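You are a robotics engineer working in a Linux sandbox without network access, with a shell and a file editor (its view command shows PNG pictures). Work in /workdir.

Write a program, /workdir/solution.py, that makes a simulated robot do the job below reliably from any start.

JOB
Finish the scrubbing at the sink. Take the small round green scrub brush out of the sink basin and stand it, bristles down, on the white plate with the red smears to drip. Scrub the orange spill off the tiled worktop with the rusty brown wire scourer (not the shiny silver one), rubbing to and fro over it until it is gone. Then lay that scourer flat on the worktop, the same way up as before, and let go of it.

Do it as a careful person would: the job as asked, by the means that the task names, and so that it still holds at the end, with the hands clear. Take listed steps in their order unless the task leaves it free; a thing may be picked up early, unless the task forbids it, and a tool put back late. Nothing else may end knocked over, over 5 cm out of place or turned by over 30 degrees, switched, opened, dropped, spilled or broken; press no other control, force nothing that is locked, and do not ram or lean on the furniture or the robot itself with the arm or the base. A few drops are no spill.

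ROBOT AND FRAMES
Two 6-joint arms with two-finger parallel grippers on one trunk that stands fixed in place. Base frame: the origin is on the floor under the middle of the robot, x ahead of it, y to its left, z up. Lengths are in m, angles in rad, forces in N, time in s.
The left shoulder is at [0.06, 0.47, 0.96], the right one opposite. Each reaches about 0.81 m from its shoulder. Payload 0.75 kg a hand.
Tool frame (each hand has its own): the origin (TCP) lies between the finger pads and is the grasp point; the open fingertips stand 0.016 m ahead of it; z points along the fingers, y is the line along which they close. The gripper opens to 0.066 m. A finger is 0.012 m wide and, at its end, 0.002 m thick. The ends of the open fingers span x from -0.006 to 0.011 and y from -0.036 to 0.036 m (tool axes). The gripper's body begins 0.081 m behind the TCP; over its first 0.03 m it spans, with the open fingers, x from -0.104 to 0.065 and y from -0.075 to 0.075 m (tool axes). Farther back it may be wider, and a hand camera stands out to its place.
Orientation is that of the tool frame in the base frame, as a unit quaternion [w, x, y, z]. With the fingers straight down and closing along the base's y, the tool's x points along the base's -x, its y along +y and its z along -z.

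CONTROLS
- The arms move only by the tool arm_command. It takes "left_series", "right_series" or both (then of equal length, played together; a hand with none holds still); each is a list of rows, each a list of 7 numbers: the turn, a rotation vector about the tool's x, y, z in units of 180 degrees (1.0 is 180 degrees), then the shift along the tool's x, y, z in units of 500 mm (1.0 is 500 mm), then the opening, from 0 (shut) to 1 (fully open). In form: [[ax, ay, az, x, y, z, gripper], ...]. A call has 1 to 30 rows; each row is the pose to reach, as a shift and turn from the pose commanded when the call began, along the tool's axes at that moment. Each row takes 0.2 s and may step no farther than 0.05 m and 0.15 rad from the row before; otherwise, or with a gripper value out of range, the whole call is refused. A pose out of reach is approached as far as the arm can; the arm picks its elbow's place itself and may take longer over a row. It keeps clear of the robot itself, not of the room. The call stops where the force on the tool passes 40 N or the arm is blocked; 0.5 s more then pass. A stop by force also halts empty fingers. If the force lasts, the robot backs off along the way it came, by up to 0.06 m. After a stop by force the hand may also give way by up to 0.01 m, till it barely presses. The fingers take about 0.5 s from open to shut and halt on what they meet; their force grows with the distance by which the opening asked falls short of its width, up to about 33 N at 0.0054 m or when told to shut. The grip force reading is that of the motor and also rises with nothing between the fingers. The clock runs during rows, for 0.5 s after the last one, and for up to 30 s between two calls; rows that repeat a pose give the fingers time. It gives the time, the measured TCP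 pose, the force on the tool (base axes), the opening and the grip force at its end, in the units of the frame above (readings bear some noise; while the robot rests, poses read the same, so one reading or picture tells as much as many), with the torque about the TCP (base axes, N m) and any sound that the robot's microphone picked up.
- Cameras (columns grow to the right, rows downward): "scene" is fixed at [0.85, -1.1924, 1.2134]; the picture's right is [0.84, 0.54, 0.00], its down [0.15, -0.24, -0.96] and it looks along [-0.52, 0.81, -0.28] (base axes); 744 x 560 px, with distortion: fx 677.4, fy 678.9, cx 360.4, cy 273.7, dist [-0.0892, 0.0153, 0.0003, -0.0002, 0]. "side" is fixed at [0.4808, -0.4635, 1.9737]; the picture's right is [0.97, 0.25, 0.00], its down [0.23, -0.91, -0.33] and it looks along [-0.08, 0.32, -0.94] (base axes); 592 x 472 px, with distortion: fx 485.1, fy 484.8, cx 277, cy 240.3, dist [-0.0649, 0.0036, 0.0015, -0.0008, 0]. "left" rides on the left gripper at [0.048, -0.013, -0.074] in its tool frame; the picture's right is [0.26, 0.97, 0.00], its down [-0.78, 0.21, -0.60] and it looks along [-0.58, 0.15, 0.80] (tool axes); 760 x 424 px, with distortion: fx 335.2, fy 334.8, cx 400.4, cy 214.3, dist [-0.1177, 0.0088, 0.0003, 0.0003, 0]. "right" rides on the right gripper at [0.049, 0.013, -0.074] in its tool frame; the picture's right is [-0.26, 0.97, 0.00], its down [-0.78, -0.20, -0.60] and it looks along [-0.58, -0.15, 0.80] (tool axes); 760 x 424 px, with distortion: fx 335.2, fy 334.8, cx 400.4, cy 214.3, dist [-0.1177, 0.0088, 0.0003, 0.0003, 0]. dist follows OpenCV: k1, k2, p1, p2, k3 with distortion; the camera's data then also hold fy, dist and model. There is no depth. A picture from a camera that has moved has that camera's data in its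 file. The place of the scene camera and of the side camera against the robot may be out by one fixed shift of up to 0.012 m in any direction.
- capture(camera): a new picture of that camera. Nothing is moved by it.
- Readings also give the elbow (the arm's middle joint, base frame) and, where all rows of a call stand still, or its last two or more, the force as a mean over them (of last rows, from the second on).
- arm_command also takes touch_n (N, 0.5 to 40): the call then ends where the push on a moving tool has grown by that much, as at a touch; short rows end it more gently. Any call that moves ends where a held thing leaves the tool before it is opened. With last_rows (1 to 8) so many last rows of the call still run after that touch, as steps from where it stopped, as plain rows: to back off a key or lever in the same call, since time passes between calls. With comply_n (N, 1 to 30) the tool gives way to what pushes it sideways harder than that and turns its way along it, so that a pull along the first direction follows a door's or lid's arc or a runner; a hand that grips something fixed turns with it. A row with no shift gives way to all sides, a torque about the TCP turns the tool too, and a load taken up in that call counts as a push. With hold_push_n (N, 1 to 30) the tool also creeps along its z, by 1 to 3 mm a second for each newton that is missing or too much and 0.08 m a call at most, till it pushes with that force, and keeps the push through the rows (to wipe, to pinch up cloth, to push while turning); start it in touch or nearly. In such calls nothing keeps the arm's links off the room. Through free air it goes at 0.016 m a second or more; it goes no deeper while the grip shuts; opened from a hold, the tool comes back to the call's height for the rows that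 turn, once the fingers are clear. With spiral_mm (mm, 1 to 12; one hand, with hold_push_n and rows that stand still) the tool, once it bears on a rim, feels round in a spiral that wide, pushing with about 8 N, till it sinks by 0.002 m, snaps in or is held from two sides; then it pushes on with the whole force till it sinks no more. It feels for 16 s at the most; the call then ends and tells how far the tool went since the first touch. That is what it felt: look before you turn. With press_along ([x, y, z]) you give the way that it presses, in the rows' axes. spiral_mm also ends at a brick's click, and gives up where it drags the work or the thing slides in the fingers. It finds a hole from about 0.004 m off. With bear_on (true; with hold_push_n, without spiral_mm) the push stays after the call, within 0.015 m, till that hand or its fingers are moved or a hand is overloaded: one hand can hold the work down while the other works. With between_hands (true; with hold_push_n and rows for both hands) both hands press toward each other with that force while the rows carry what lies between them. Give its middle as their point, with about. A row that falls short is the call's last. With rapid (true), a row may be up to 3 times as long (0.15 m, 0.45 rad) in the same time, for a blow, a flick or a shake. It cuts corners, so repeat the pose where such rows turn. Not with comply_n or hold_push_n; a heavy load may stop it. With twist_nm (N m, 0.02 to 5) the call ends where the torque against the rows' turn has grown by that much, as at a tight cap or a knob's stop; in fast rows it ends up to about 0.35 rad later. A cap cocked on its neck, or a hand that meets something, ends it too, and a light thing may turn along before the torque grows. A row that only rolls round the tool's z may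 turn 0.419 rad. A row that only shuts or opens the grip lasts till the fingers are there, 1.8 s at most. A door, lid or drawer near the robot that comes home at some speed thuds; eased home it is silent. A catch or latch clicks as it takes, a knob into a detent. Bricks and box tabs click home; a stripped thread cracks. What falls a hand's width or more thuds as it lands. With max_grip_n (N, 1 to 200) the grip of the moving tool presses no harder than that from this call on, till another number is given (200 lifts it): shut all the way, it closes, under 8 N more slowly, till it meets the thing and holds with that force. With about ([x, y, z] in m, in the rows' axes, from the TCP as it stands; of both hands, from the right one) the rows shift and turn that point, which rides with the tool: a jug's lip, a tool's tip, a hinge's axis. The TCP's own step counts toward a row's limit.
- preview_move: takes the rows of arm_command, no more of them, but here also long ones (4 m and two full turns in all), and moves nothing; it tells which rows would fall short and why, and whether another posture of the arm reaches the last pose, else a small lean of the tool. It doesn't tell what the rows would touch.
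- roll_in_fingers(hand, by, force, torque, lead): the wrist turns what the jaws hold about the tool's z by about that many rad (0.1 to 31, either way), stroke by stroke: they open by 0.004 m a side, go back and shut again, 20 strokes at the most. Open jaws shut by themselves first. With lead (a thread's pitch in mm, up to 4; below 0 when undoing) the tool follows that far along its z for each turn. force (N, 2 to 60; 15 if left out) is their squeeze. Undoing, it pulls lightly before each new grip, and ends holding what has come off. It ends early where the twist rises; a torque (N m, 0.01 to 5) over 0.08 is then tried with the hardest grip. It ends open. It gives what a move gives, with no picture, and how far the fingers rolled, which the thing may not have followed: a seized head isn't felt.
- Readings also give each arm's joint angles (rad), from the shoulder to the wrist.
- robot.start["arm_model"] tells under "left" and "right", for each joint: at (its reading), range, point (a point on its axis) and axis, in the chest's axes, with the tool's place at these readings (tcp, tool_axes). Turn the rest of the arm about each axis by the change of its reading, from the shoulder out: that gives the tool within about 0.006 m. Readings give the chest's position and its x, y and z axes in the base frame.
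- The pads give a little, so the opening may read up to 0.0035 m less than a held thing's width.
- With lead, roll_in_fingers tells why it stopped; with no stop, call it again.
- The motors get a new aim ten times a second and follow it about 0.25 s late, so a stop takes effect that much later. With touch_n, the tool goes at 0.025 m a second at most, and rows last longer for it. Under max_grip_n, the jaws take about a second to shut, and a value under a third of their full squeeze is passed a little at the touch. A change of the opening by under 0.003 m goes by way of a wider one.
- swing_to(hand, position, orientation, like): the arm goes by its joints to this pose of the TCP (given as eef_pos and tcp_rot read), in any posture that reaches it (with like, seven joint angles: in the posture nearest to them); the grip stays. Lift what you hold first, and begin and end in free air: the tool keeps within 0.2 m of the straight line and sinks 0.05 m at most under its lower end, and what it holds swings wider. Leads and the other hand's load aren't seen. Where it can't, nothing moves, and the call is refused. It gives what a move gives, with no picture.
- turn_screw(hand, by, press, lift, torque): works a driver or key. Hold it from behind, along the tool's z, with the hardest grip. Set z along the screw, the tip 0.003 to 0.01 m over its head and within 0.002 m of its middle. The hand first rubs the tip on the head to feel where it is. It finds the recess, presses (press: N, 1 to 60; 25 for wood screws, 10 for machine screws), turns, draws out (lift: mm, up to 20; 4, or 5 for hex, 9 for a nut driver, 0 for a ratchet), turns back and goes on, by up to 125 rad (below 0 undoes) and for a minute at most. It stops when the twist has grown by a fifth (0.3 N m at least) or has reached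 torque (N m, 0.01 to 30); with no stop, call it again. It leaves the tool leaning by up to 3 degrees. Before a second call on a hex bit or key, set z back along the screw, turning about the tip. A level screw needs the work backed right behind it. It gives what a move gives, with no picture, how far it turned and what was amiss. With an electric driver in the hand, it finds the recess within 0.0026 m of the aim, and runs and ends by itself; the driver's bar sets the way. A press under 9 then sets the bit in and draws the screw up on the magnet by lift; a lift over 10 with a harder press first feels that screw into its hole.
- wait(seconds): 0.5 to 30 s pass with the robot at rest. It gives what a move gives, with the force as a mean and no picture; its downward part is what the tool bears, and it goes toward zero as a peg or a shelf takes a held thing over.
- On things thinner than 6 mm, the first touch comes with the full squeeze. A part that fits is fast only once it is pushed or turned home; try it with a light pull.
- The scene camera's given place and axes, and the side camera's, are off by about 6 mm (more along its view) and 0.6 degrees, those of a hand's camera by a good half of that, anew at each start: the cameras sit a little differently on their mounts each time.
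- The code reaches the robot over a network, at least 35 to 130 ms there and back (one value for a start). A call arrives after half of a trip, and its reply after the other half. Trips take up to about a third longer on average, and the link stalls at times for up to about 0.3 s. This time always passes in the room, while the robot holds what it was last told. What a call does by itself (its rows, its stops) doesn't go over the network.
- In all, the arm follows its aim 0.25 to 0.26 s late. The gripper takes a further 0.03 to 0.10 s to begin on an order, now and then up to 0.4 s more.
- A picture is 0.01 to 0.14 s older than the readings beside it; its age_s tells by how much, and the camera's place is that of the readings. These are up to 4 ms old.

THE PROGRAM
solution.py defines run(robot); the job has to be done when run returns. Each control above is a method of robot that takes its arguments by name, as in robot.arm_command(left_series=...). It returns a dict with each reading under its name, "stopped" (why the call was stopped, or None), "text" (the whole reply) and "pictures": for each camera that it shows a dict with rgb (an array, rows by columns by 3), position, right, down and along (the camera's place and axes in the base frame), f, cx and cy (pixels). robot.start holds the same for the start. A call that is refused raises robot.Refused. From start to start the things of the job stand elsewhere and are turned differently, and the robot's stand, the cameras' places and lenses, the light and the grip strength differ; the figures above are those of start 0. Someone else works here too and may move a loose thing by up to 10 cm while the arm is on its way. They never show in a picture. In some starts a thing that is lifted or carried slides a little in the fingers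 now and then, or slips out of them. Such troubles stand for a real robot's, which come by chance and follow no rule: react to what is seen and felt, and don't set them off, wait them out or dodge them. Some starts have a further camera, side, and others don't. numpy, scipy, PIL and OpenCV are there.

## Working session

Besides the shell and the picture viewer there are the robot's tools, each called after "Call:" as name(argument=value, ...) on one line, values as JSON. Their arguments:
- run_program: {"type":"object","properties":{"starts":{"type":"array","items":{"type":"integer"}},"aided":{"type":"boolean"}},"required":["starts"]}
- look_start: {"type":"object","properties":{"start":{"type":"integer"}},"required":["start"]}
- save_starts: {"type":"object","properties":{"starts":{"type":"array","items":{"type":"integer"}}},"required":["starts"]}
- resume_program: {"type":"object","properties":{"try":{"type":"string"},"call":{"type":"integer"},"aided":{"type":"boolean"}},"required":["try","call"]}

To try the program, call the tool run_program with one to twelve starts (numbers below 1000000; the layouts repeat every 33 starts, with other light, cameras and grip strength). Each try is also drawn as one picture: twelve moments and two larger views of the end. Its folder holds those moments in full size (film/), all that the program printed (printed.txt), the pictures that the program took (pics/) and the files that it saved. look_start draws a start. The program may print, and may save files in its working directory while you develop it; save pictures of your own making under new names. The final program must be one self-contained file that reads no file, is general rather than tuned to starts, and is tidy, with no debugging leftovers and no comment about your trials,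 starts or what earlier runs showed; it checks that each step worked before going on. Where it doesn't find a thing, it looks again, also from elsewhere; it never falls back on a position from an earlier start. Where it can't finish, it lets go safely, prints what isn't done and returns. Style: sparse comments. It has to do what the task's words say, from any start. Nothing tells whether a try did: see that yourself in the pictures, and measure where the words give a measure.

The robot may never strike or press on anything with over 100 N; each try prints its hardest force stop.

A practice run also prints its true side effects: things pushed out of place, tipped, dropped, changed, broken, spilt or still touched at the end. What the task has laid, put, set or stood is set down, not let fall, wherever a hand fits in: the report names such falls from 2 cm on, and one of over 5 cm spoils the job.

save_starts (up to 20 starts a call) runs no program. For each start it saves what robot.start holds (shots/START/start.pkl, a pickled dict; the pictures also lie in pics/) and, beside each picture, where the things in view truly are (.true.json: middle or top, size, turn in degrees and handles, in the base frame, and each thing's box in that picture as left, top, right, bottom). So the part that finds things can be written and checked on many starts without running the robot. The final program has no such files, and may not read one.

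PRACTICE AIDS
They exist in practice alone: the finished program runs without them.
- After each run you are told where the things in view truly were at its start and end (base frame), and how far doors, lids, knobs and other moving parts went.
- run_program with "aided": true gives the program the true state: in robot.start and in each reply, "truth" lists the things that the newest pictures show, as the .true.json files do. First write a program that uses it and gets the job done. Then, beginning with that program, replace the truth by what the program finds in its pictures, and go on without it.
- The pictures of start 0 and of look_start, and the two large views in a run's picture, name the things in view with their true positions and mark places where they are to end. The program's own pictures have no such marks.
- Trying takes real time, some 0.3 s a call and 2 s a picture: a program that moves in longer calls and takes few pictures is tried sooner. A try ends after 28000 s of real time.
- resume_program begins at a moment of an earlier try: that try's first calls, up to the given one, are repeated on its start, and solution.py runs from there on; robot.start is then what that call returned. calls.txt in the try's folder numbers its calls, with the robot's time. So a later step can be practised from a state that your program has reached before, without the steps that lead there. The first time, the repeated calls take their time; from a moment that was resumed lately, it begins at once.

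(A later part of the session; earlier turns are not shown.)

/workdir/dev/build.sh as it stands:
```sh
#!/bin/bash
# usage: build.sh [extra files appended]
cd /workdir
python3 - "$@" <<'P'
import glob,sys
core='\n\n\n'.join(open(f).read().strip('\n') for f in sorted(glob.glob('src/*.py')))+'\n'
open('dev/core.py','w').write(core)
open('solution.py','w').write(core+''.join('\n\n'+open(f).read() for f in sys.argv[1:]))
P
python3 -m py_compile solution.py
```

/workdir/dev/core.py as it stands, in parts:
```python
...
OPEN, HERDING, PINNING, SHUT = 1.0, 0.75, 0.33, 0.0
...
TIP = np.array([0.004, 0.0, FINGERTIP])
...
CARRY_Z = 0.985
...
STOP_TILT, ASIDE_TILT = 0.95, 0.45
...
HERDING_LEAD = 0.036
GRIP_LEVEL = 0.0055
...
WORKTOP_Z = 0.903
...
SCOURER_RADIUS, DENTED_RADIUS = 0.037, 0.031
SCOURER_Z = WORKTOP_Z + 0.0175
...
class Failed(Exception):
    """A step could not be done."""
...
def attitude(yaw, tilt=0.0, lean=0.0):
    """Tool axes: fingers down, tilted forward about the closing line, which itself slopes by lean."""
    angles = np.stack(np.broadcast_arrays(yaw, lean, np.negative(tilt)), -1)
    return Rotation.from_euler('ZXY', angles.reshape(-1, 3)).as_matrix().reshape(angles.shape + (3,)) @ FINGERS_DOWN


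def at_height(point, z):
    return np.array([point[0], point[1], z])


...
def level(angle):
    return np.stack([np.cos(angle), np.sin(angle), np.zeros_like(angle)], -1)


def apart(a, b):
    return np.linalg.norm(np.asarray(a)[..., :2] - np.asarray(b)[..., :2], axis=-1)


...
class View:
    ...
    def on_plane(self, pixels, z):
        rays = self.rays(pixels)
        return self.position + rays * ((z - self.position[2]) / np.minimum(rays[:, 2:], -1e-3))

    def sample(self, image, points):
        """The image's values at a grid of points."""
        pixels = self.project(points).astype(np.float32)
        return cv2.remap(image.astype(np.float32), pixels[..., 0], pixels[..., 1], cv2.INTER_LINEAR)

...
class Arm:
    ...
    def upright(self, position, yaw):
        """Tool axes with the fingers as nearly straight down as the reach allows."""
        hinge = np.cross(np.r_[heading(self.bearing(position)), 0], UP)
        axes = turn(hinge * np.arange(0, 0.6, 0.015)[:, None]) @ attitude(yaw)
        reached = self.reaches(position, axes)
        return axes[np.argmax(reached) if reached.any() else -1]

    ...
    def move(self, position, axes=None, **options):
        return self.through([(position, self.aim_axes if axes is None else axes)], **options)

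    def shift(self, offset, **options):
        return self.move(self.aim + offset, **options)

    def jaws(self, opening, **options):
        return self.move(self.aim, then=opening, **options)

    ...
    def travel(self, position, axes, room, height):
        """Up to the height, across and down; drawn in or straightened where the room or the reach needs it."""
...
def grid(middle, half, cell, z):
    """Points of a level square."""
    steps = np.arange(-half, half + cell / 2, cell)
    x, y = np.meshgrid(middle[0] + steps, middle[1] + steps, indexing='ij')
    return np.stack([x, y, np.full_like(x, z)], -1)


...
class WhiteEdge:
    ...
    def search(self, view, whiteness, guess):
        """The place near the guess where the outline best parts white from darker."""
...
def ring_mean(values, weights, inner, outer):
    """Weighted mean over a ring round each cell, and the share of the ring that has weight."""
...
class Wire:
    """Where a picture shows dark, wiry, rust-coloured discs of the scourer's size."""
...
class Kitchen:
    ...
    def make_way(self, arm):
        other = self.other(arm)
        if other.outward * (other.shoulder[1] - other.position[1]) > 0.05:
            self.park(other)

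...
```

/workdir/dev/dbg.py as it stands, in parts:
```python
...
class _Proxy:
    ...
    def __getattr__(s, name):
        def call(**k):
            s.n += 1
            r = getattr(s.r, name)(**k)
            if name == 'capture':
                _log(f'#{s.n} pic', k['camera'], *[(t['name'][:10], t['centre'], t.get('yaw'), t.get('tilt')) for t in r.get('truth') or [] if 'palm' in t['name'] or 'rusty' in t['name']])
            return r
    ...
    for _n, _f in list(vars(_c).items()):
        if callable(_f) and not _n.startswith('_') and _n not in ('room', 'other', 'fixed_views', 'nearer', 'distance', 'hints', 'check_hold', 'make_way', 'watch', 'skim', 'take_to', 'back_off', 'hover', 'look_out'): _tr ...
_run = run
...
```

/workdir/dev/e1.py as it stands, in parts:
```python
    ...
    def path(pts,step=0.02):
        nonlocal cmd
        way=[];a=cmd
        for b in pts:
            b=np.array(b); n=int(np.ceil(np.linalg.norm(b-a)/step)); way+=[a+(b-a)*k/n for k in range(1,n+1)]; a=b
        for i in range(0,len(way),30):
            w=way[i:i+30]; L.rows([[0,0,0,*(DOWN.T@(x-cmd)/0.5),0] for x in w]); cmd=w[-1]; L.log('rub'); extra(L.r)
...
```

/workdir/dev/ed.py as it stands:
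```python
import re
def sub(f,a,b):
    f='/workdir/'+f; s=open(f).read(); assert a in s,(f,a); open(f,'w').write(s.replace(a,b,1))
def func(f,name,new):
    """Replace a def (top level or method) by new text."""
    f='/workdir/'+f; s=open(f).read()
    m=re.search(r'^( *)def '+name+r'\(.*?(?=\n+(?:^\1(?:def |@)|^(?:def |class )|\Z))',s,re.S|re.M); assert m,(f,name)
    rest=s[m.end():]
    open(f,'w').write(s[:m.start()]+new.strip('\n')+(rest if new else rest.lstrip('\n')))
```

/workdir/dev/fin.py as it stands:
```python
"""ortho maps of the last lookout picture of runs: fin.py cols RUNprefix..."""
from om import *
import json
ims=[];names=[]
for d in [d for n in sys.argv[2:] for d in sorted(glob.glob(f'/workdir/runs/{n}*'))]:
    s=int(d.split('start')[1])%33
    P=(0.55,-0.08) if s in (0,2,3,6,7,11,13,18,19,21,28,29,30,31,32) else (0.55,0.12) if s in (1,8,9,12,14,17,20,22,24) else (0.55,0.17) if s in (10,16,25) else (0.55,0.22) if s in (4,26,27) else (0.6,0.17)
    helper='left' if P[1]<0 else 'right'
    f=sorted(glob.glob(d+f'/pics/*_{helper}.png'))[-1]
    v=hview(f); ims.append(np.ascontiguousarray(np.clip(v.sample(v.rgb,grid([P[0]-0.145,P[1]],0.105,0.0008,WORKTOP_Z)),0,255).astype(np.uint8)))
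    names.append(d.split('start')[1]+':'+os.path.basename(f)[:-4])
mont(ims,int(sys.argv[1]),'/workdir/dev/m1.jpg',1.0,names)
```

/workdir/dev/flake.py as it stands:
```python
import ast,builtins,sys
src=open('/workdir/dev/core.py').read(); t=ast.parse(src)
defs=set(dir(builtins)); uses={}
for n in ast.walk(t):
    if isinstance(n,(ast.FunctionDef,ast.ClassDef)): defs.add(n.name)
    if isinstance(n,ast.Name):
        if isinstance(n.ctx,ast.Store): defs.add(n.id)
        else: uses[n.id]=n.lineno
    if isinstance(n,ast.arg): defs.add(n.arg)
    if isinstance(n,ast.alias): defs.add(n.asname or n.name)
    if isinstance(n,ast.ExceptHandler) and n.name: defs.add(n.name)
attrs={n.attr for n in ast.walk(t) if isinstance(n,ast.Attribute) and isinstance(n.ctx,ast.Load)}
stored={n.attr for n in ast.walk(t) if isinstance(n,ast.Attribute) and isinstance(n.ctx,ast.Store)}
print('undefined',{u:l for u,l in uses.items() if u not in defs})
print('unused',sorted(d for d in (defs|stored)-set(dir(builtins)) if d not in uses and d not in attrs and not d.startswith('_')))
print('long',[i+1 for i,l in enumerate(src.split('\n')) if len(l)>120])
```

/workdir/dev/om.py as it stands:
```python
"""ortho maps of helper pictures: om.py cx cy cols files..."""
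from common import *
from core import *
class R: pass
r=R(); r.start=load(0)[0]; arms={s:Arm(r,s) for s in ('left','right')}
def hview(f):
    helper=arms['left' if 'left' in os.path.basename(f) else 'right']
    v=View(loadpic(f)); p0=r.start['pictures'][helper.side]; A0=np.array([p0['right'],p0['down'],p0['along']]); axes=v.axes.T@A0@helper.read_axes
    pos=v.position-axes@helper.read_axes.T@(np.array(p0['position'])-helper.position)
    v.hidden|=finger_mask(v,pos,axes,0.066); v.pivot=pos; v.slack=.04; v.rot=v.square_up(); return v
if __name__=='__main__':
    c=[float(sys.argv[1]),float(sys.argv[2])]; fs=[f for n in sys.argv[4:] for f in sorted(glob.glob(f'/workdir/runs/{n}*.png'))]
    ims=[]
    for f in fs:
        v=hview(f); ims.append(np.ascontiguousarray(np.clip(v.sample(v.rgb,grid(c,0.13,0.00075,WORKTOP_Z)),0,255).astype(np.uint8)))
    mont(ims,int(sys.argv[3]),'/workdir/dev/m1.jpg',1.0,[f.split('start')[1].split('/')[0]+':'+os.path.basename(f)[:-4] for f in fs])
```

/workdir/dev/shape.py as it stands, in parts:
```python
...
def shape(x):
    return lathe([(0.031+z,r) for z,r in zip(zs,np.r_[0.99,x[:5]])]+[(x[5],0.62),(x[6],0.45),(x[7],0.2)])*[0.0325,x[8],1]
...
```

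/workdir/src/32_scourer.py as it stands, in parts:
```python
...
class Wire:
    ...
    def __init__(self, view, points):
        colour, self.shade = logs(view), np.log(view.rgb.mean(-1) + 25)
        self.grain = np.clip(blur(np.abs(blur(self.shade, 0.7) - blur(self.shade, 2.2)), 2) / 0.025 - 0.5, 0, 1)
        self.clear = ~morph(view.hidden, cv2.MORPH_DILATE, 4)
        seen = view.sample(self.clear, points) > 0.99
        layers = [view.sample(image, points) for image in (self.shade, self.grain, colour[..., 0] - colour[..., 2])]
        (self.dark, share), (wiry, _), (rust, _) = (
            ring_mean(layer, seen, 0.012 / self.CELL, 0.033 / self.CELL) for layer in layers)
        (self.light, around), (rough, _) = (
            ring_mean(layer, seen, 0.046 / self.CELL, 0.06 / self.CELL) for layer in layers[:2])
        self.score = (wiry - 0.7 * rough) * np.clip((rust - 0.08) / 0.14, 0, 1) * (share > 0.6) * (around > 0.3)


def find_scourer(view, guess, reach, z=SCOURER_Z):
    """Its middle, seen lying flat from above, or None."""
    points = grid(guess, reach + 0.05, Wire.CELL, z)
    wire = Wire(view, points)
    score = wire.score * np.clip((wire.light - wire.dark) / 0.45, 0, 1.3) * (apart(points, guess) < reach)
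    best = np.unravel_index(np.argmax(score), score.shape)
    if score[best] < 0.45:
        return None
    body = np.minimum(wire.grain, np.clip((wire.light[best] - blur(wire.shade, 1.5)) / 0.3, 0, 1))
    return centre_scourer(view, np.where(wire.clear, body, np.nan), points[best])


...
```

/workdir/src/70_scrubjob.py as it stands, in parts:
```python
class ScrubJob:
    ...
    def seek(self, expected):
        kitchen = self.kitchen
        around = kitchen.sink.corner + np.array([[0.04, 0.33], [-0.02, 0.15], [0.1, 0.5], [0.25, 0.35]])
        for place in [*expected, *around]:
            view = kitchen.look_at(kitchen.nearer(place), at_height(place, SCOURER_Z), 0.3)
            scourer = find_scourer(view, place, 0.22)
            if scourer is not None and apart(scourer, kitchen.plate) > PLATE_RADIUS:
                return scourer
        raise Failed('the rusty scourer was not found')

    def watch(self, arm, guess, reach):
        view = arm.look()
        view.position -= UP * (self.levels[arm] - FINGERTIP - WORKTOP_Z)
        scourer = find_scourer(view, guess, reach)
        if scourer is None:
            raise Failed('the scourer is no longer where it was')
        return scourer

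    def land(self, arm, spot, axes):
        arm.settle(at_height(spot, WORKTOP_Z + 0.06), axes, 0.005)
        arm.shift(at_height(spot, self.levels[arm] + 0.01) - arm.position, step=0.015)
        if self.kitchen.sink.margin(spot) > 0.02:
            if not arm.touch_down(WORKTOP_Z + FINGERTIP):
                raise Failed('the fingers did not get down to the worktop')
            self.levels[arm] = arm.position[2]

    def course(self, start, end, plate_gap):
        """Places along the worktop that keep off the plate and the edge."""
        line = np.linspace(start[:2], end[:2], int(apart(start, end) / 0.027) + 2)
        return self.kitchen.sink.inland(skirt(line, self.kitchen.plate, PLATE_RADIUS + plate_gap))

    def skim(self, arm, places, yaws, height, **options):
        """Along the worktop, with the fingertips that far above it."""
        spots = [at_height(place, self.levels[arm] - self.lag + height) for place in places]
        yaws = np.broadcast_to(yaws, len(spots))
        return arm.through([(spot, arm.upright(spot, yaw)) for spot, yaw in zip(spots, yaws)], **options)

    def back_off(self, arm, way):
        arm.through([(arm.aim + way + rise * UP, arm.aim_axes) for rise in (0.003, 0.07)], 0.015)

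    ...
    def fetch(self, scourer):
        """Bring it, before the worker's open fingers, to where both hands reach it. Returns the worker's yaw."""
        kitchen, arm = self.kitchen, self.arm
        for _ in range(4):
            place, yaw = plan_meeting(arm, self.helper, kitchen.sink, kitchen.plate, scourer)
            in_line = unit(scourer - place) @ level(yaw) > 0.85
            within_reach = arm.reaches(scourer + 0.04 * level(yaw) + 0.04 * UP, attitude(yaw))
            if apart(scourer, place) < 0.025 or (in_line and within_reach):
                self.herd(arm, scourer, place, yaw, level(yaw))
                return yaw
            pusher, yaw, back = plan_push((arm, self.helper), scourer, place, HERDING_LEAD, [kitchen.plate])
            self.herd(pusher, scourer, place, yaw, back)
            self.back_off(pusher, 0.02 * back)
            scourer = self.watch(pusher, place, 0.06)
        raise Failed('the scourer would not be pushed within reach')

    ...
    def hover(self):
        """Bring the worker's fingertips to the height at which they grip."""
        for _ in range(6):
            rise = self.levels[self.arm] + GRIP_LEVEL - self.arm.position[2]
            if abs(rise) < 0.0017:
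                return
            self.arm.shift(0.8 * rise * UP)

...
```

View /workdir/dev/m1.jpg

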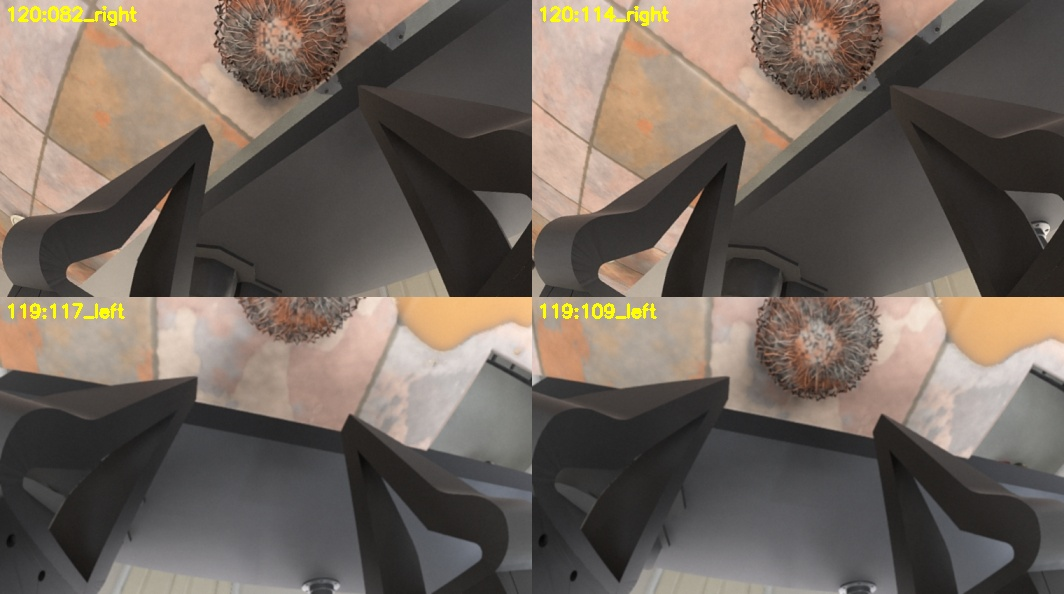

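```bash
cd /workdir; cat > dev/e10.py <<'E'
def _run(robot):
    def go(rows, name):
        r = robot.arm_command(right_series=rows); print(name, r['right_eef_pos'], r['right_force'], [l[:150] for l in r['text'].split('\n') if 'reach' in l or 'command' in l], [t['centre'] for t in robot.capture(camera='right')['truth'] if 'rusty' in t['name']])
    go([[0, 0, 0, 0.008 / 0.5, 0, 0, 1]], 'fwd8')
    go([[0, 0, 0, 0, 0, 0, 1]], 'zero')
    go([[0, 0.1 / np.pi, 0, 0, 0, 0, 1], [0, 0.2 / np.pi, 0, 0, 0, 0, 1]], 'tilt')
    for i in range(3): go([[0, 0, 0, 0.004 * np.cos(.2) / 0.5, 0, 0.004 * np.sin(.2) / 0.5, 1]], 'fwd4')
    go([[0, -0.2 * k / np.pi, 0, -0.03 * k * np.cos(.2) / 0.5, 0, -0.03 * k * np.sin(.2) / 0.5, 1] for k in (1/3, 2/3, 1)], 'back30')
E
dev/build.sh dev/dbg.py dev/e10.py; cd dev; cat > t.py <<'E'
from om import *
for f,g in (('037_start120/pics/082_right.png',(0.2903,0.0333)),('037_start120/pics/114_right.png',(0.2903,0.0333)),('037_start120/pics/086_left.png',(0.2903,0.0333)),('037_start119/pics/109_left.png',(0.31,0.232)),('037_start119/pics/106_left.png',(0.31,0.232))):
    v=hview('/workdir/runs/'+f); points=grid(g,0.09,Wire.CELL,SCOURER_Z); w=Wire(v,points)
    s=w.score*np.clip((w.light-w.dark)/0.45,0,1.3); b=np.unravel_index(np.argmax(s),s.shape); b2=np.unravel_index(np.argmax(w.score),s.shape)
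    print(f,'%.2f'%s[b],'%.2f'%w.score[b],'%.2f'%(w.light-w.dark)[b],points[b].round(3),'| %.2f %.2f'%(w.score[b2],(w.light-w.dark)[b2]),points[b2].round(3))
E
python3 t.py
```

```text
037_start120/pics/082_right.png 0.38 0.86 0.20 [0.296 0.033 0.92 ] | 0.90 0.17 [0.287 0.03  0.92 ]
037_start120/pics/114_right.png 0.48 0.86 0.25 [0.296 0.033 0.92 ] | 0.90 0.21 [0.287 0.03  0.92 ]
037_start120/pics/086_left.png 1.07 0.85 0.57 [0.296 0.036 0.92 ] | 0.92 0.42 [0.305 0.033 0.92 ]
037_start119/pics/109_left.png 0.69 0.84 0.37 [0.31  0.238 0.92 ] | 0.87 0.31 [0.316 0.238 0.92 ]
037_start119/pics/106_left.png 1.15 0.88 0.65 [0.31  0.232 0.92 ] | 0.88 0.65 [0.31  0.232 0.92 ]
```

Call:
resume_program(try="037_start120", call=131, aided=true)

```text
start 120: the program ran to its end; ended at 214 s after 17 calls; force stops 0; side effects: old scourer is still touched; picture: runs/039_start120/film.png
truly, at the start (base frame, m): palm scrub brush middle [0.621, -0.42, 0.723], turned -122.0 degrees; side plate middle [0.55, -0.08, 0.913], turned -90.0 degrees; worn rusty scourer middle [0.29, 0.026, 0.92], turned 86.0 degrees; tiled worktop top [0.62, 0.57, 0.903], turned -90.0 degrees; top drawer middle [0.552, 0.12, 0.767], slid to 0.0 (shut 0.0, open 0.64); dish brush middle [0.685, 0.075, 0.923], turned -86.0 degrees; cereal bowl middle [0.6, 0.3, 0.937], turned -90.0 degrees
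truly, at the end (base frame, m): palm scrub brush middle [0.577, -0.064, 0.936], turned -127.0 degrees; side plate middle [0.578, -0.068, 0.913], turned -84.0 degrees; worn rusty scourer middle [0.335, 0.009, 0.921]; tiled worktop top [0.62, 0.57, 0.903], turned -90.0 degrees; top drawer middle [0.552, 0.12, 0.767], slid to 0.0 (shut 0.0, open 0.64); dish brush middle [0.685, 0.075, 0.923], turned -86.0 degrees; cereal bowl middle [0.6, 0.3, 0.937], turned -90.0 degrees; steel scourer middle [0.78, -0.03, 0.92], turned -90.0 degrees
truly, parts that move: top drawer slides from 0 (shut) to 640 (open) mm: 0 at the start, 0 to 0 on the way, 0 at the end
fwd8 [0.3426, 0.0116, 0.9255] [-12.0, -25.2, -3.3] ['right hand out of reach, approached as far as the arm can: row 1 (row 1: the arm would meet the other arm; short by 0.008 m and 0.0 rad)'] [[0.331, 0.012, 0.921]]
zero [0.3425, 0.0117, 0.9256] [-11.8, -24.7, -2.7] [] [[0.331, 0.012, 0.921]]
tilt [0.341, 0.0113, 0.9162] [15.5, 17.9, 8.4] [] [[0.33, 0.012, 0.92]]
fwd4 [0.3392, 0.0124, 0.9165] [2.6, -1.5, 1.6] [] [[0.33, 0.012, 0.92]]
fwd4 [0.3363, 0.0145, 0.9166] [-7.6, -17.1, -2.6] [] [[0.329, 0.012, 0.92]]
fwd4 [0.3345, 0.0179, 0.9195] [-11.6, -24.4, -4.9] [] [[0.328, 0.013, 0.921]]
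back30 [0.3496, 0.0013, 0.9275] [-13.5, -23.2, -3.4] [] [[0.335, 0.009, 0.921]]
real 39 s; failures: []
```

```bash
cd /workdir/dev; cat > t.py <<'E'
from om import *
import re
from multiprocessing import Pool
jobs=[]
for d in sorted(glob.glob('/workdir/runs/03[2567]_*')):
    pics=sorted([f for f in glob.glob(d+'/pics/*.png') if not os.path.basename(f).startswith('000')],key=lambda f:int(os.path.basename(f).split('_')[0]))
    L=open(d+'/log.txt').read().split('\n'); idx=[i for i,l in enumerate(L) if re.match(r'#\d+ pic',l)]
    for f,i in list(zip(pics,idx))[:45 if '120' in d else None]:
        m=re.search(r"'worn rusty', (\[[^]]*\])",L[i])
        if L[i].split()[2] not in f.split('/')[-1]: print('mis',f); break
        if m and any('== find_scourer' in l for l in L[i+1:i+3]): jobs.append((f,eval(m.group(1))))
def work(j):
    f,t=j; t=np.array(t); v=hview(f); out=[]
    if abs(t[2]-0.92)>0.006: return None
    c=v.on_plane(np.array(v.rgb.shape[1::-1])/2,SCOURER_Z)[0]
    points=grid(t,0.27,Wire.CELL,SCOURER_Z); w=Wire(v,points); seen=v.sample(w.clear,points)>0.99
    sh=v.sample(w.shade,points)
    for k in (0,2,4):
        light=w.light if k==0 else 5+np.log(ring_mean(np.exp(k*(sh-5)),seen,0.046/w.CELL,0.06/w.CELL)[0].clip(1e-6))/k
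        s=w.score*np.clip((light-w.dark)/0.45,0,1.3); d=apart(points,t)
        far=np.where((d>0.07)&(d<0.22),s,0)
        out+=[s[d<0.035].max(),far.max()]
    return f[14:],out,points[np.unravel_index(far.argmax(),far.shape)].round(2)
with Pool(2) as p: R=[r for r in p.map(work,jobs) if r]
A=np.array([r[1] for r in R]); print(len(R)); print(np.percentile(A,[0,1,5,50,95,99,100],axis=0).round(2))
for i in np.argsort(A[:,4])[:8]: print(R[i][0],A[i].round(2))
for i in np.argsort(-A[:,5])[:8]: print(R[i][0],A[i].round(2),R[i][2])
E
python3 t.py
```

```text
463
[[0.   0.   0.   0.01 0.   0.01]
 [0.47 0.01 0.66 0.01 0.68 0.01]
 [0.89 0.01 0.91 0.02 0.94 0.02]
 [1.12 0.04 1.12 0.06 1.12 0.06]
 [1.2  0.36 1.2  0.4  1.2  0.42]
 [1.22 0.54 1.23 0.57 1.23 0.6 ]
 [1.25 0.61 1.25 0.62 1.28 0.67]]
037_start121/pics/198_left.png [-0.    0.07 -0.    0.08 -0.    0.15]
037_start119/pics/117_left.png [0.17 0.02 0.18 0.03 0.2  0.05]
037_start117/pics/089_left.png [0.53 0.08 0.55 0.11 0.57 0.14]
037_start114/pics/153_left.png [0.56 0.07 0.56 0.08 0.57 0.08]
036_start115/pics/197_left.png [0.64 0.03 0.66 0.04 0.67 0.04]
037_start121/pics/216_left.png [0.65 0.19 0.67 0.19 0.68 0.19]
037_start120/pics/122_right.png [0.68 0.05 0.7  0.09 0.72 0.12]
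036_start115/pics/201_left.png [0.75 0.01 0.75 0.02 0.75 0.02]
036_start112/pics/095_right.png [1.01 0.53 1.04 0.62 1.06 0.67] [ 0.56 -0.05  0.92]
036_start111/pics/213_left.png [1.11 0.54 1.11 0.58 1.11 0.61] [0.56 0.11 0.92]
036_start116/pics/217_left.png [0.98 0.61 0.99 0.61 1.   0.61] [0.56 0.13 0.92]
036_start117/pics/076_left.png [0.99 0.53 1.05 0.58 1.07 0.6 ] [ 0.57 -0.07  0.92]
037_start117/pics/076_left.png [1.01 0.53 1.06 0.57 1.07 0.6 ] [ 0.57 -0.06  0.92]
036_start111/pics/210_left.png [1.21 0.57 1.21 0.59 1.21 0.6 ] [0.58 0.12 0.92]
036_start116/pics/221_left.png [0.93 0.54 0.93 0.57 0.93 0.6 ] [0.55 0.12 0.92]
032_start106/pics/070_left.png [1.06 0.48 1.09 0.55 1.12 0.58] [0.54 0.28 0.92]
```

```bash
cd /workdir; L=runs/037_start121/log.txt; grep -v "^>> ahead\|== find_scourer\|course" $L | awk '/>> slide/{f=1} />> lay/{exit} f' | tail -32 | sed "s/('palm scrub[^)]*) //" | cut -c1-170
```

```text
   == ahead 0.003488
#128 r n5 t166.2 [0.339, 0.1084, 0.9655] <y57 t55 l-0> lag [3.2, -0.3, 8.3] F [7.7, 20.6, -5.1] w 0.0659 0.1 {'then': 1.0} 
#129 l n1 t166.9 [0.4006, 0.2055, 0.9222] <y57 t0 l0> lag [0.3, 0.2, -2.2] F [6.4, -5.1, -6.3] w 0.0659 0.0  
#130 l n1 t167.7 [0.3994, 0.2066, 0.9237] <y57 t0 l1> lag [-0.9, 1.3, -2.8] F [1.7, -0.4, -7.8] w 0.0659 0.1  
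#131 l n1 t169.8 [0.4003, 0.2065, 0.9264] <y57 t0 l0> lag [0.0, 1.2, -0.1] F [5.7, -3.7, -4.5] w 0.032 12.2 {'then': 0.0, 'max_grip_n': 20} 
>> scrub
#132 r n11 t172.7 [0.2751, -0.1165, 1.1346] <y65 t13 l-0> lag [-0.4, -3.5, 9.0] F [-1.2, 0.2, -9.5] w 0.0659 0.0  
#133 pic right ('worn rusty', [0.394, 0.194, 0.928], None, None)
   == locate ([0.5769, 0.121], 0.5667)
>> rub 0.034
#134 l n20 t178.0 [0.3063, 0.1314, 0.9218] <y-54 t0 l1> lag [3.0, 2.8, 3.5] F [4.9, -4.1, -0.4] w 0.0245 17.8  
#135 l n1 t178.8 [0.3105, 0.1256, 0.9212] <y-54 t0 l1> lag [1.4, 5.1, 2.9] F [-11.0, 15.1, -0.3] w 0.0245 17.6  
#136 l n28 t184.9 [0.3196, 0.1287, 0.9199] <y-53 t0 l1> lag [10.5, 8.2, 4.1] F [3.3, 5.5, 6.9] w 0.0223 18.0  
#137 l n1 t185.7 [0.3186, 0.1059, 0.9201] <y-55 t-0 l1> lag [0.2, 4.6, 0.8] F [-10.4, 15.3, -2.1] w 0.023 19.7  
#138 l n28 t191.9 [0.3205, 0.1047, 0.9201] <y-55 t-0 l1> lag [2.1, 3.4, 3.3] F [-1.0, 4.0, 2.0] w 0.0227 19.4  
#139 l n2 t192.9 [0.3487, 0.1012, 0.9216] <y-52 t-0 l0> lag [-3.0, 1.3, 1.3] F [-13.0, 15.4, -3.6] w 0.0227 19.3  
#140 l n28 t199.1 [0.3533, 0.1026, 0.9205] <y-51 t-0 l1> lag [1.6, 2.7, 2.7] F [-1.4, 3.6, 2.4] w 0.0227 19.2  
#141 l n1 t199.8 [0.3638, 0.0893, 0.9213] <y-51 t-0 l1> lag [-4.1, 3.5, 0.0] F [-13.9, 16.8, -2.4] w 0.0227 19.3  
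#142 l n24 t205.2 [0.3704, 0.0898, 0.9208] <y-51 t-0 l0> lag [2.5, 4.0, 2.0] F [-8.1, 11.0, 1.2] w 0.0227 19.2  
#143 l n1 t206.0 [0.3718, 0.0669, 0.9225] <y-52 t-0 l0> lag [0.5, 5.2, 0.2] F [-13.1, 18.3, -4.0] w 0.0227 19.4  
#144 l n20 t210.5 [0.3761, 0.0673, 0.9203] <y-52 t-0 l1> lag [4.8, 5.6, 0.5] F [-10.3, 14.4, -3.2] w 0.0227 19.3  
#145 l n1 t211.3 [0.3737, 0.0409, 0.9221] <y-54 t-0 l1> lag [3.5, 6.1, -1.2] F [-15.3, 20.7, -4.4] w 0.0227 19.4  
#146 l n20 t215.9 [0.3717, 0.0369, 0.9213] <y-54 t-0 l1> lag [1.5, 2.1, 0.5] F [-15.5, 22.1, -4.2] w 0.0227 18.9  
#147 l n2 t216.8 [0.3956, 0.0296, 0.9272] <y-53 t0 l0> lag [-4.8, -1.4, 2.9] F [-20.1, 23.6, -2.5] w 0.0227 18.6  
#148 l n12 t219.8 [0.4029, 0.0344, 0.9242] <y-52 t-0 l0> lag [2.5, 3.4, 2.4] F [-2.9, 4.8, 3.1] w 0.0227 19.4  
#149 l n2 t220.7 [0.4319, 0.0351, 0.93] <y-50 t4 l0> lag [-2.9, 3.2, 7.6] F [-18.5, 21.5, -4.9] w 0.0227 19.8  
#150 l n8 t222.9 [0.4378, 0.036, 0.925] <y-49 t5 l0> lag [3.0, 4.1, 5.1] F [-9.5, 11.3, -3.7] w 0.022 17.1  
#151 l n7 t224.9 [0.3073, 0.11, 0.927] <y-56 t1 l1> lag [5.2, -0.2, 7.3] F [11.7, -15.3, 3.7] w 0.0108 18.0  
#152 l n1 t225.7 [0.3103, 0.1047, 0.926] <y-56 t1 l1> lag [2.6, 2.8, 6.3] F [-9.0, 15.3, 1.5] w 0.0108 17.3  
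!! rub the scourer is not in the fingers
!! scrub the scourer is not in the fingers
>> let_go
```

```bash
cd /workdir; cat > dev/p.py <<'E'
from ed import *
f='src/70_scrubjob.py'
func(f,'herd','''    def peek(self, arm, guess, yaw, reach):
        above = at_height(guess + 0.01 * level(yaw), WORKTOP_Z + 0.08)
        arm.travel(above, arm.upright(above, yaw), self.kitchen.room, CARRY_Z)
        return self.watch(arm, guess, reach)

    def herd(self, arm, scourer, place, yaw, back):
        """Push the scourer to the place with narrowed fingers, so that opening them frees it."""
        self.kitchen.make_way(arm)
        seen = self.peek(arm, scourer, yaw, 0.04)
        if apart(seen, scourer) > 0.03:
            raise Failed('the scourer has been moved')
        spot = seen + 0.045 * back
        self.land(arm, spot, arm.upright(spot, yaw))
        self.skim(arm, [spot], yaw, GRIP_LEVEL)
        arm.jaws(HERDING)
        goal = place if apart(scourer, place) > 0.025 else seen - 0.005 * back
        self.skim(arm, self.course(seen, goal, 0.055) + HERDING_LEAD * back[:2], yaw, GRIP_LEVEL, step=0.015)
        arm.jaws(OPEN)
''')
sub(f,'''            self.back_off(pusher, 0.02 * back)
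            scourer = self.watch(pusher, place, 0.06)''','''            self.back_off(pusher, 0.01 * back)
            scourer = self.peek(pusher, place, yaw, 0.06)''')
func(f,'slide','''    def advance(self, yaw, depth):
        """Drive the open fingers along the stopped scourer, that far past its middle. Returns where this is then."""
        arm, start = self.arm, self.arm.aim
        for _ in range(14):
            if (ahead := self.ahead(yaw)) < -depth:
                break
            if apart(arm.aim, start) > 0.1:
                raise Failed('the scourer was not stopped')
            if ahead > 0.017:
                self.hover()
            hindered = arm.shift(-np.clip(0.8 * ahead + 0.002, 0.004, 0.018) * level(yaw), step=0.005)
            if hindered:
                arm.move(arm.aim, attitude(yaw, -ASIDE_TILT / 2))
                self.hover()
        return ahead

    def slide(self, yaw):
        """Seat the scourer between the open fingers; it springs back some way as they draw it off the stop."""
        arm, helper, axes = self.arm, self.helper, self.arm.aim_axes
        for depth in (0.0045, 0.009, 0.014):
            ahead = self.advance(yaw, depth)
            self.meeting = arm.position, yaw
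            self.mismatch = helper.position + helper.axes @ TIP + (DENTED_RADIUS + ahead) * level(yaw) - arm.position
            arm.move(arm.aim + 0.03 * level(yaw), axes, step=0.01)
            self.seat = self.ahead(yaw)
            if self.seat < 0.006:
                return
        raise Failed('the scourer did not stay between the fingers')
''')
sub(f,"find_scourer(view, place, 0.22)","find_scourer(view, place, 0.22, least=0.7)")
f='src/32_scourer.py'
sub(f,'''        layers = [view.sample(image, points) for image in (self.shade, self.grain, colour[..., 0] - colour[..., 2])]
        (self.dark, share), (wiry, _), (rust, _) = (
            ring_mean(layer, seen, 0.012 / self.CELL, 0.033 / self.CELL) for layer in layers)
        (self.light, around), (rough, _) = (
            ring_mean(layer, seen, 0.046 / self.CELL, 0.06 / self.CELL) for layer in layers[:2])
''','''        shade, grain, redness = (
            view.sample(image, points) for image in (self.shade, self.grain, colour[..., 0] - colour[..., 2]))
        (self.dark, share), (wiry, _), (rust, _) = (
            ring_mean(layer, seen, 0.012 / self.CELL, 0.033 / self.CELL) for layer in (shade, grain, redness))
        (glow, around), (rough, _) = (
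            ring_mean(layer, seen, 0.046 / self.CELL, 0.06 / self.CELL) for layer in (np.exp(2 * shade), grain))
        self.light = np.log(np.maximum(glow, 1)) / 2
''')
sub(f,"def find_scourer(view, guess, reach, z=SCOURER_Z):","def find_scourer(view, guess, reach, z=SCOURER_Z, least=0.45):")
sub(f,"if score[best] < 0.45:","if score[best] < least:")
sub('dev/dbg.py',"'hover', 'look_out')","'hover', 'look_out', 'course', 'peek')")
sub('dev/dbg.py',"            s.n += 1\n","            s.n += 1\n            if s.n > 900: raise RuntimeError('too many calls')\n")
E
cd dev; python3 p.py; cd ..; dev/build.sh dev/dbg.py; python3 dev/flake.py; grep -n "while" src/*.py; cd dev; python3 fin.py 3 037_start11 037_start121 037_start122
```

```text
undefined {}
unused []
long []
src/20_arm.py:164:        """By what angle to lead the shoulder, which drags while it rises."""
src/20_arm.py:292:        while (height := self.position[2]) > expected - 0.02:
src/60_brushjob.py:31:        while (point := expected.pop() if expected else next(hints, None)) is not None:
src/70_scrubjob.py:2:    """The scourer is wider than the open jaws, so they slide on and off it sideways while the other hand stops it."""
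src/70_scrubjob.py:244:        """Where it was gripped, the helper holds it down while the opened fingers draw off it."""
```

View /workdir/dev/m1.jpg

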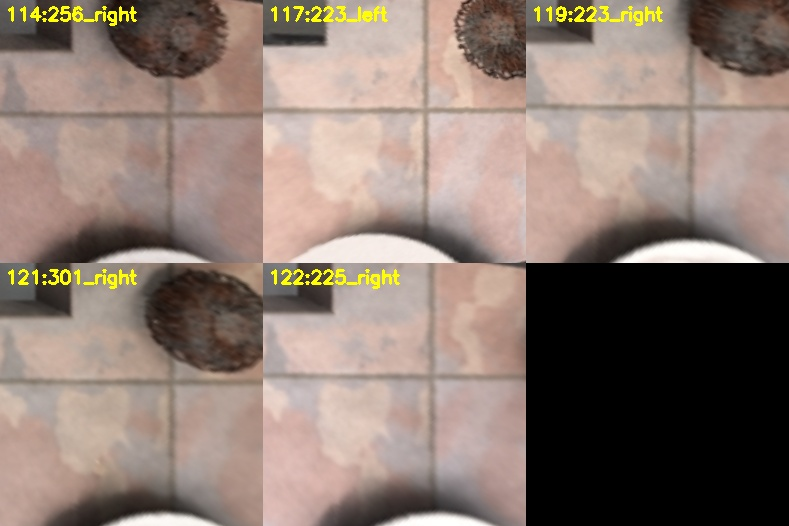

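Call:
run_program(starts=[120,123,124,125,126,127], aided=true)

```text
start 120: the program ran to its end; ended at 460 s after 296 calls; force stops 0; side effects: none; picture: runs/040_start120/film.png
truly, at the start (base frame, m): palm scrub brush middle [0.621, -0.42, 0.723], turned -122.0 degrees; side plate middle [0.55, -0.08, 0.913], turned -90.0 degrees; worn rusty scourer middle [0.29, 0.026, 0.92], turned 86.0 degrees; tiled worktop top [0.62, 0.57, 0.903], turned -90.0 degrees; top drawer middle [0.552, 0.12, 0.767], slid to 0.0 (shut 0.0, open 0.64); dish brush middle [0.685, 0.075, 0.923], turned -86.0 degrees; cereal bowl middle [0.6, 0.3, 0.937], turned -90.0 degrees
truly, at the end (base frame, m): palm scrub brush middle [0.583, -0.073, 0.936], turned -139.0 degrees; side plate middle [0.576, -0.072, 0.913], turned -85.0 degrees; worn rusty scourer middle [0.296, 0.065, 0.92]; tiled worktop top [0.62, 0.57, 0.903], turned -90.0 degrees; rubber sink stopper middle [0.37, 0.55, 0.917], turned -90.0 degrees; sponge middle [0.4, 0.75, 0.919], turned -90.0 degrees; cereal bowl middle [0.6, 0.3, 0.937], turned -90.0 degrees
truly, parts that move: top drawer slides from 0 (shut) to 640 (open) mm: 0 at the start, 0 to 0 on the way, 0 at the end; cream cleanser flip lid turns from 0 (shut) to 150 (open) degrees: -0 at the start, -0 to -0 on the way, -0 at the end; tap spout turns from 0 (shut) to 55 (open) degrees: 0 at the start, 0 to 0 on the way, 0 at the end; temperature knob turns from 0 (shut) to 80 (open) degrees: -0 at the start, -0 to -0 on the way, -0 at the end; tap lever turns from 0 (shut) to 28 (open) degrees: 0 at the start, 0 to 0 on the way, 0 at the end; soap pump slides from 0 (shut) to 13 (open) mm: -0 at the start, -0 to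 -0 on the way, -0 at the end; left sink cupboard door turns from 0 (shut) to 88 (open) degrees: 0 at the start, 0 to 0 on the way, 0 at the end; spray bottle trigger turns from 0 (shut) to 20 (open) degrees: -0 at the start, -0 to -0 on the way, -0 at the end
Trying again: the scourer is not in the fingers.
real 1125 s; failures: ['the scourer is not in the fingers']

start 123: the program ran to its end; ended at 284 s after 179 calls; force stops 0; side effects: none; picture: runs/040_start123/film.png
truly, at the start (base frame, m): palm scrub brush middle [0.716, -0.213, 0.723], turned -179.0 degrees; side plate middle [0.55, 0.12, 0.913], turned -90.0 degrees; worn rusty scourer middle [0.342, 0.352, 0.92], turned 76.0 degrees; tiled worktop top [0.62, 0.77, 0.903], turned -90.0 degrees
truly, at the end (base frame, m): palm scrub brush middle [0.576, 0.118, 0.936], turned 170.0 degrees; side plate middle [0.57, 0.118, 0.913], turned -92.0 degrees; worn rusty scourer middle [0.336, 0.191, 0.921]; tiled worktop top [0.62, 0.77, 0.903], turned -90.0 degrees; cereal bowl middle [0.6, 0.5, 0.937], turned -90.0 degrees; rubber sink stopper middle [0.37, 0.75, 0.917], turned -90.0 degrees; top drawer middle [0.552, 0.32, 0.767], slid to 0.0 (shut 0.0, open 0.64)
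truly, parts that move: top drawer slides from 0 (shut) to 640 (open) mm: 0 at the start, 0 to 0 on the way, 0 at the end; cream cleanser flip lid turns from 0 (shut) to 150 (open) degrees: -0 at the start, -0 to -0 on the way, -0 at the end; tap spout turns from 0 (shut) to 55 (open) degrees: 0 at the start, 0 to 0 on the way, 0 at the end; temperature knob turns from 0 (shut) to 80 (open) degrees: -0 at the start, -0 to -0 on the way, -0 at the end; tap lever turns from 0 (shut) to 28 (open) degrees: 0 at the start, 0 to 0 on the way, 0 at the end; soap pump slides from 0 (shut) to 13 (open) mm: -0 at the start, -0 to -0 on the way, -0 at the end; spray bottle trigger turns from 0 (shut) to 20 (open) degrees: -0 at the start, -0 to -0 on the way, -0 at the end; second drawer slides from 0 (shut) to 640 (open) mm: 0 at the start, 0 to 0 on the way, 0 at the end
real 623 s; failures: []

start 124: the program ran to its end; ended at 264 s after 194 calls; force stops 0; side effects: old scourer on the floor; old scourer was dropped, not set down; picture: runs/040_start124/film.png
truly, at the start (base frame, m): palm scrub brush middle [0.675, -0.209, 0.723], turned 115.0 degrees; side plate middle [0.55, 0.17, 0.913], turned -90.0 degrees; worn rusty scourer middle [0.367, 0.304, 0.92], turned 150.0 degrees; dish brush middle [0.685, 0.325, 0.923], turned -86.0 degrees; top drawer middle [0.552, 0.37, 0.767], slid to 0.0 (shut 0.0, open 0.64); cereal bowl middle [0.6, 0.55, 0.937], turned -90.0 degrees; steel scourer middle [0.78, 0.22, 0.92], turned -90.0 degrees
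truly, at the end (base frame, m): palm scrub brush middle [0.573, 0.174, 0.936], turned 146.0 degrees; side plate middle [0.573, 0.171, 0.913], turned -93.0 degrees; worn rusty scourer middle [0.252, 0.308, 0.017]; tiled worktop top [0.62, 0.82, 0.903], turned -90.0 degrees; cereal bowl middle [0.6, 0.55, 0.937], turned -90.0 degrees; rubber sink stopper middle [0.37, 0.8, 0.917], turned -90.0 degrees; top drawer middle [0.552, 0.37, 0.767], slid to -0.0 (shut 0.0, open 0.64); dish brush middle [0.685, 0.325, 0.923], turned -86.0 degrees
truly, parts that move: top drawer slides from 0 (shut) to 640 (open) mm: 0 at the start, 0 to 0 on the way, -0 at the end; cream cleanser flip lid turns from 0 (shut) to 150 (open) degrees: -0 at the start, -0 to -0 on the way, -0 at the end; tap spout turns from 0 (shut) to 55 (open) degrees: 0 at the start, 0 to 0 on the way, 0 at the end; temperature knob turns from 0 (shut) to 80 (open) degrees: -0 at the start, -0 to -0 on the way, -0 at the end; tap lever turns from 0 (shut) to 28 (open) degrees: 0 at the start, 0 to 0 on the way, 0 at the end; soap pump slides from 0 (shut) to 13 (open) mm: -0 at the start, -0 to -0 on the way, -0 at the end; dispenser neck turns from 0 (shut) to 60 (open) degrees: 0 at the start, 0 to 0 on the way, 0 at the end; second drawer slides from 0 (shut) to 640 (open) mm: 0 at the start, 0 to 0 on the way, 0 at the end
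Trying again: the scourer is not in the fingers.
Not done: scrubbing the spill away and laying the scourer flat (the rusty scourer was not found).
real 597 s; failures: ['the rusty scourer was not found', 'the scourer is not in the fingers']

start 125: the program ran to its end; ended at 401 s after 291 calls; force stops 2, the hardest at 46 N; side effects: none; picture: runs/040_start125/film.png
truly, at the start (base frame, m): palm scrub brush middle [0.553, -0.177, 0.723], turned 10.0 degrees; side plate middle [0.55, 0.22, 0.913], turned -90.0 degrees; worn rusty scourer middle [0.294, 0.34, 0.92], turned 63.0 degrees; tiled worktop top [0.62, 0.87, 0.903], turned -90.0 degrees; dish brush middle [0.685, 0.375, 0.923], turned -86.0 degrees; top drawer middle [0.552, 0.42, 0.767], slid to 0.0 (shut 0.0, open 0.64); cereal bowl middle [0.6, 0.6, 0.937], turned -90.0 degrees
truly, at the end (base frame, m): palm scrub brush middle [0.576, 0.228, 0.936], turned -11.0 degrees; side plate middle [0.576, 0.224, 0.913], turned -90.0 degrees; worn rusty scourer middle [0.315, 0.244, 0.921]; tiled worktop top [0.62, 0.87, 0.903], turned -90.0 degrees; cereal bowl middle [0.6, 0.6, 0.937], turned -90.0 degrees; top drawer middle [0.552, 0.42, 0.767], slid to 0.0 (shut 0.0, open 0.64); rubber sink stopper middle [0.37, 0.85, 0.917], turned -90.0 degrees; dish brush middle [0.685, 0.375, 0.923], turned -86.0 degrees
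truly, parts that move: top drawer slides from 0 (shut) to 640 (open) mm: 0 at the start, 0 to 0 on the way, 0 at the end; cream cleanser flip lid turns from 0 (shut) to 150 (open) degrees: -0 at the start, -0 to -0 on the way, -0 at the end; tap spout turns from 0 (shut) to 55 (open) degrees: 0 at the start, 0 to 0 on the way, 0 at the end; left sink cupboard door turns from 0 (shut) to 88 (open) degrees: 0 at the start, 0 to 0 on the way, 0 at the end; second drawer slides from 0 (shut) to 640 (open) mm: 0 at the start, 0 to 0 on the way, 0 at the end; spray bottle trigger turns from 0 (shut) to 20 (open) degrees: -0 at the start, -0 to -0 on the way, -0 at the end
Trying again: the scourer is not in the fingers.
real 922 s; failures: ['the scourer is not in the fingers']

start 126: the program ran to its end; ended at 512 s after 323 calls; force stops 1, the hardest at 40 N; side effects: none; picture: runs/040_start126/film.png
truly, at the start (base frame, m): palm scrub brush middle [0.512, -0.126, 0.723], turned 94.0 degrees; side plate middle [0.55, 0.22, 0.913], turned -90.0 degrees; worn rusty scourer middle [0.329, 0.352, 0.92], turned 84.0 degrees; cereal bowl middle [0.6, 0.6, 0.937], turned -90.0 degrees; dish brush middle [0.685, 0.375, 0.923], turned -86.0 degrees; top drawer middle [0.552, 0.42, 0.767], slid to 0.0 (shut 0.0, open 0.64); tumbler middle [0.76, 0.56, 0.949], turned -90.0 degrees; mug middle [0.785, 0.43, 0.95], turned -120.0 degrees; rubber sink stopper middle [0.37, 0.85, 0.917], turned -90.0 degrees
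truly, at the end (base frame, m): palm scrub brush middle [0.576, 0.221, 0.936], turned -19.0 degrees; side plate middle [0.575, 0.22, 0.913], turned -89.0 degrees; worn rusty scourer middle [0.308, 0.229, 0.921]; cereal bowl middle [0.6, 0.6, 0.937], turned -90.0 degrees; top drawer middle [0.552, 0.42, 0.767], slid to 0.0 (shut 0.0, open 0.64); rubber sink stopper middle [0.37, 0.85, 0.917], turned -90.0 degrees; dish brush middle [0.685, 0.375, 0.923], turned -86.0 degrees
truly, parts that move: top drawer slides from 0 (shut) to 640 (open) mm: 0 at the start, 0 to 0 on the way, 0 at the end; cream cleanser flip lid turns from 0 (shut) to 150 (open) degrees: -0 at the start, -0 to -0 on the way, -0 at the end; tap spout turns from 0 (shut) to 55 (open) degrees: 0 at the start, 0 to 0 on the way, 0 at the end; temperature knob turns from 0 (shut) to 80 (open) degrees: -0 at the start, -0 to -0 on the way, -0 at the end; tap lever turns from 0 (shut) to 28 (open) degrees: 0 at the start, 0 to 0 on the way, 0 at the end; spray bottle trigger turns from 0 (shut) to 20 (open) degrees: -0 at the start, -0 to -0 on the way, -0 at the end; second drawer slides from 0 (shut) to 640 (open) mm: 0 at the start, 0 to 0 on the way, 0 at the end
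real 1290 s; failures: []

start 127: the program ran to its end; ended at 313 s after 195 calls; force stops 0; side effects: none; picture: runs/040_start127/film.png
truly, at the start (base frame, m): palm scrub brush middle [0.52, -0.411, 0.723], turned 156.0 degrees; side plate middle [0.55, -0.08, 0.913], turned -90.0 degrees; worn rusty scourer middle [0.443, 0.161, 0.92], turned -6.0 degrees; tiled worktop top [0.62, 0.57, 0.903], turned -90.0 degrees; top drawer middle [0.552, 0.12, 0.767], slid to 0.0 (shut 0.0, open 0.64); cereal bowl middle [0.6, 0.3, 0.937], turned -90.0 degrees; dish brush middle [0.685, 0.075, 0.923], turned -86.0 degrees
truly, at the end (base frame, m): palm scrub brush middle [0.574, -0.07, 0.936], turned 81.0 degrees; side plate middle [0.578, -0.072, 0.913], turned -93.0 degrees; worn rusty scourer middle [0.317, 0.054, 0.92]; tiled worktop top [0.62, 0.57, 0.903], turned -90.0 degrees; rubber sink stopper middle [0.37, 0.55, 0.917], turned -90.0 degrees; sponge middle [0.4, 0.75, 0.919], turned -90.0 degrees; cereal bowl middle [0.6, 0.3, 0.937], turned -90.0 degrees
truly, parts that move: top drawer slides from 0 (shut) to 640 (open) mm: 0 at the start, 0 to 0 on the way, 0 at the end; cream cleanser flip lid turns from 0 (shut) to 150 (open) degrees: -0 at the start, -0 to -0 on the way, -0 at the end; tap spout turns from 0 (shut) to 55 (open) degrees: 0 at the start, 0 to 0 on the way, 0 at the end; temperature knob turns from 0 (shut) to 80 (open) degrees: -0 at the start, -0 to -0 on the way, -0 at the end; left sink cupboard door turns from 0 (shut) to 88 (open) degrees: 0 at the start, 0 to 0 on the way, 0 at the end
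real 705 s; failures: []
```

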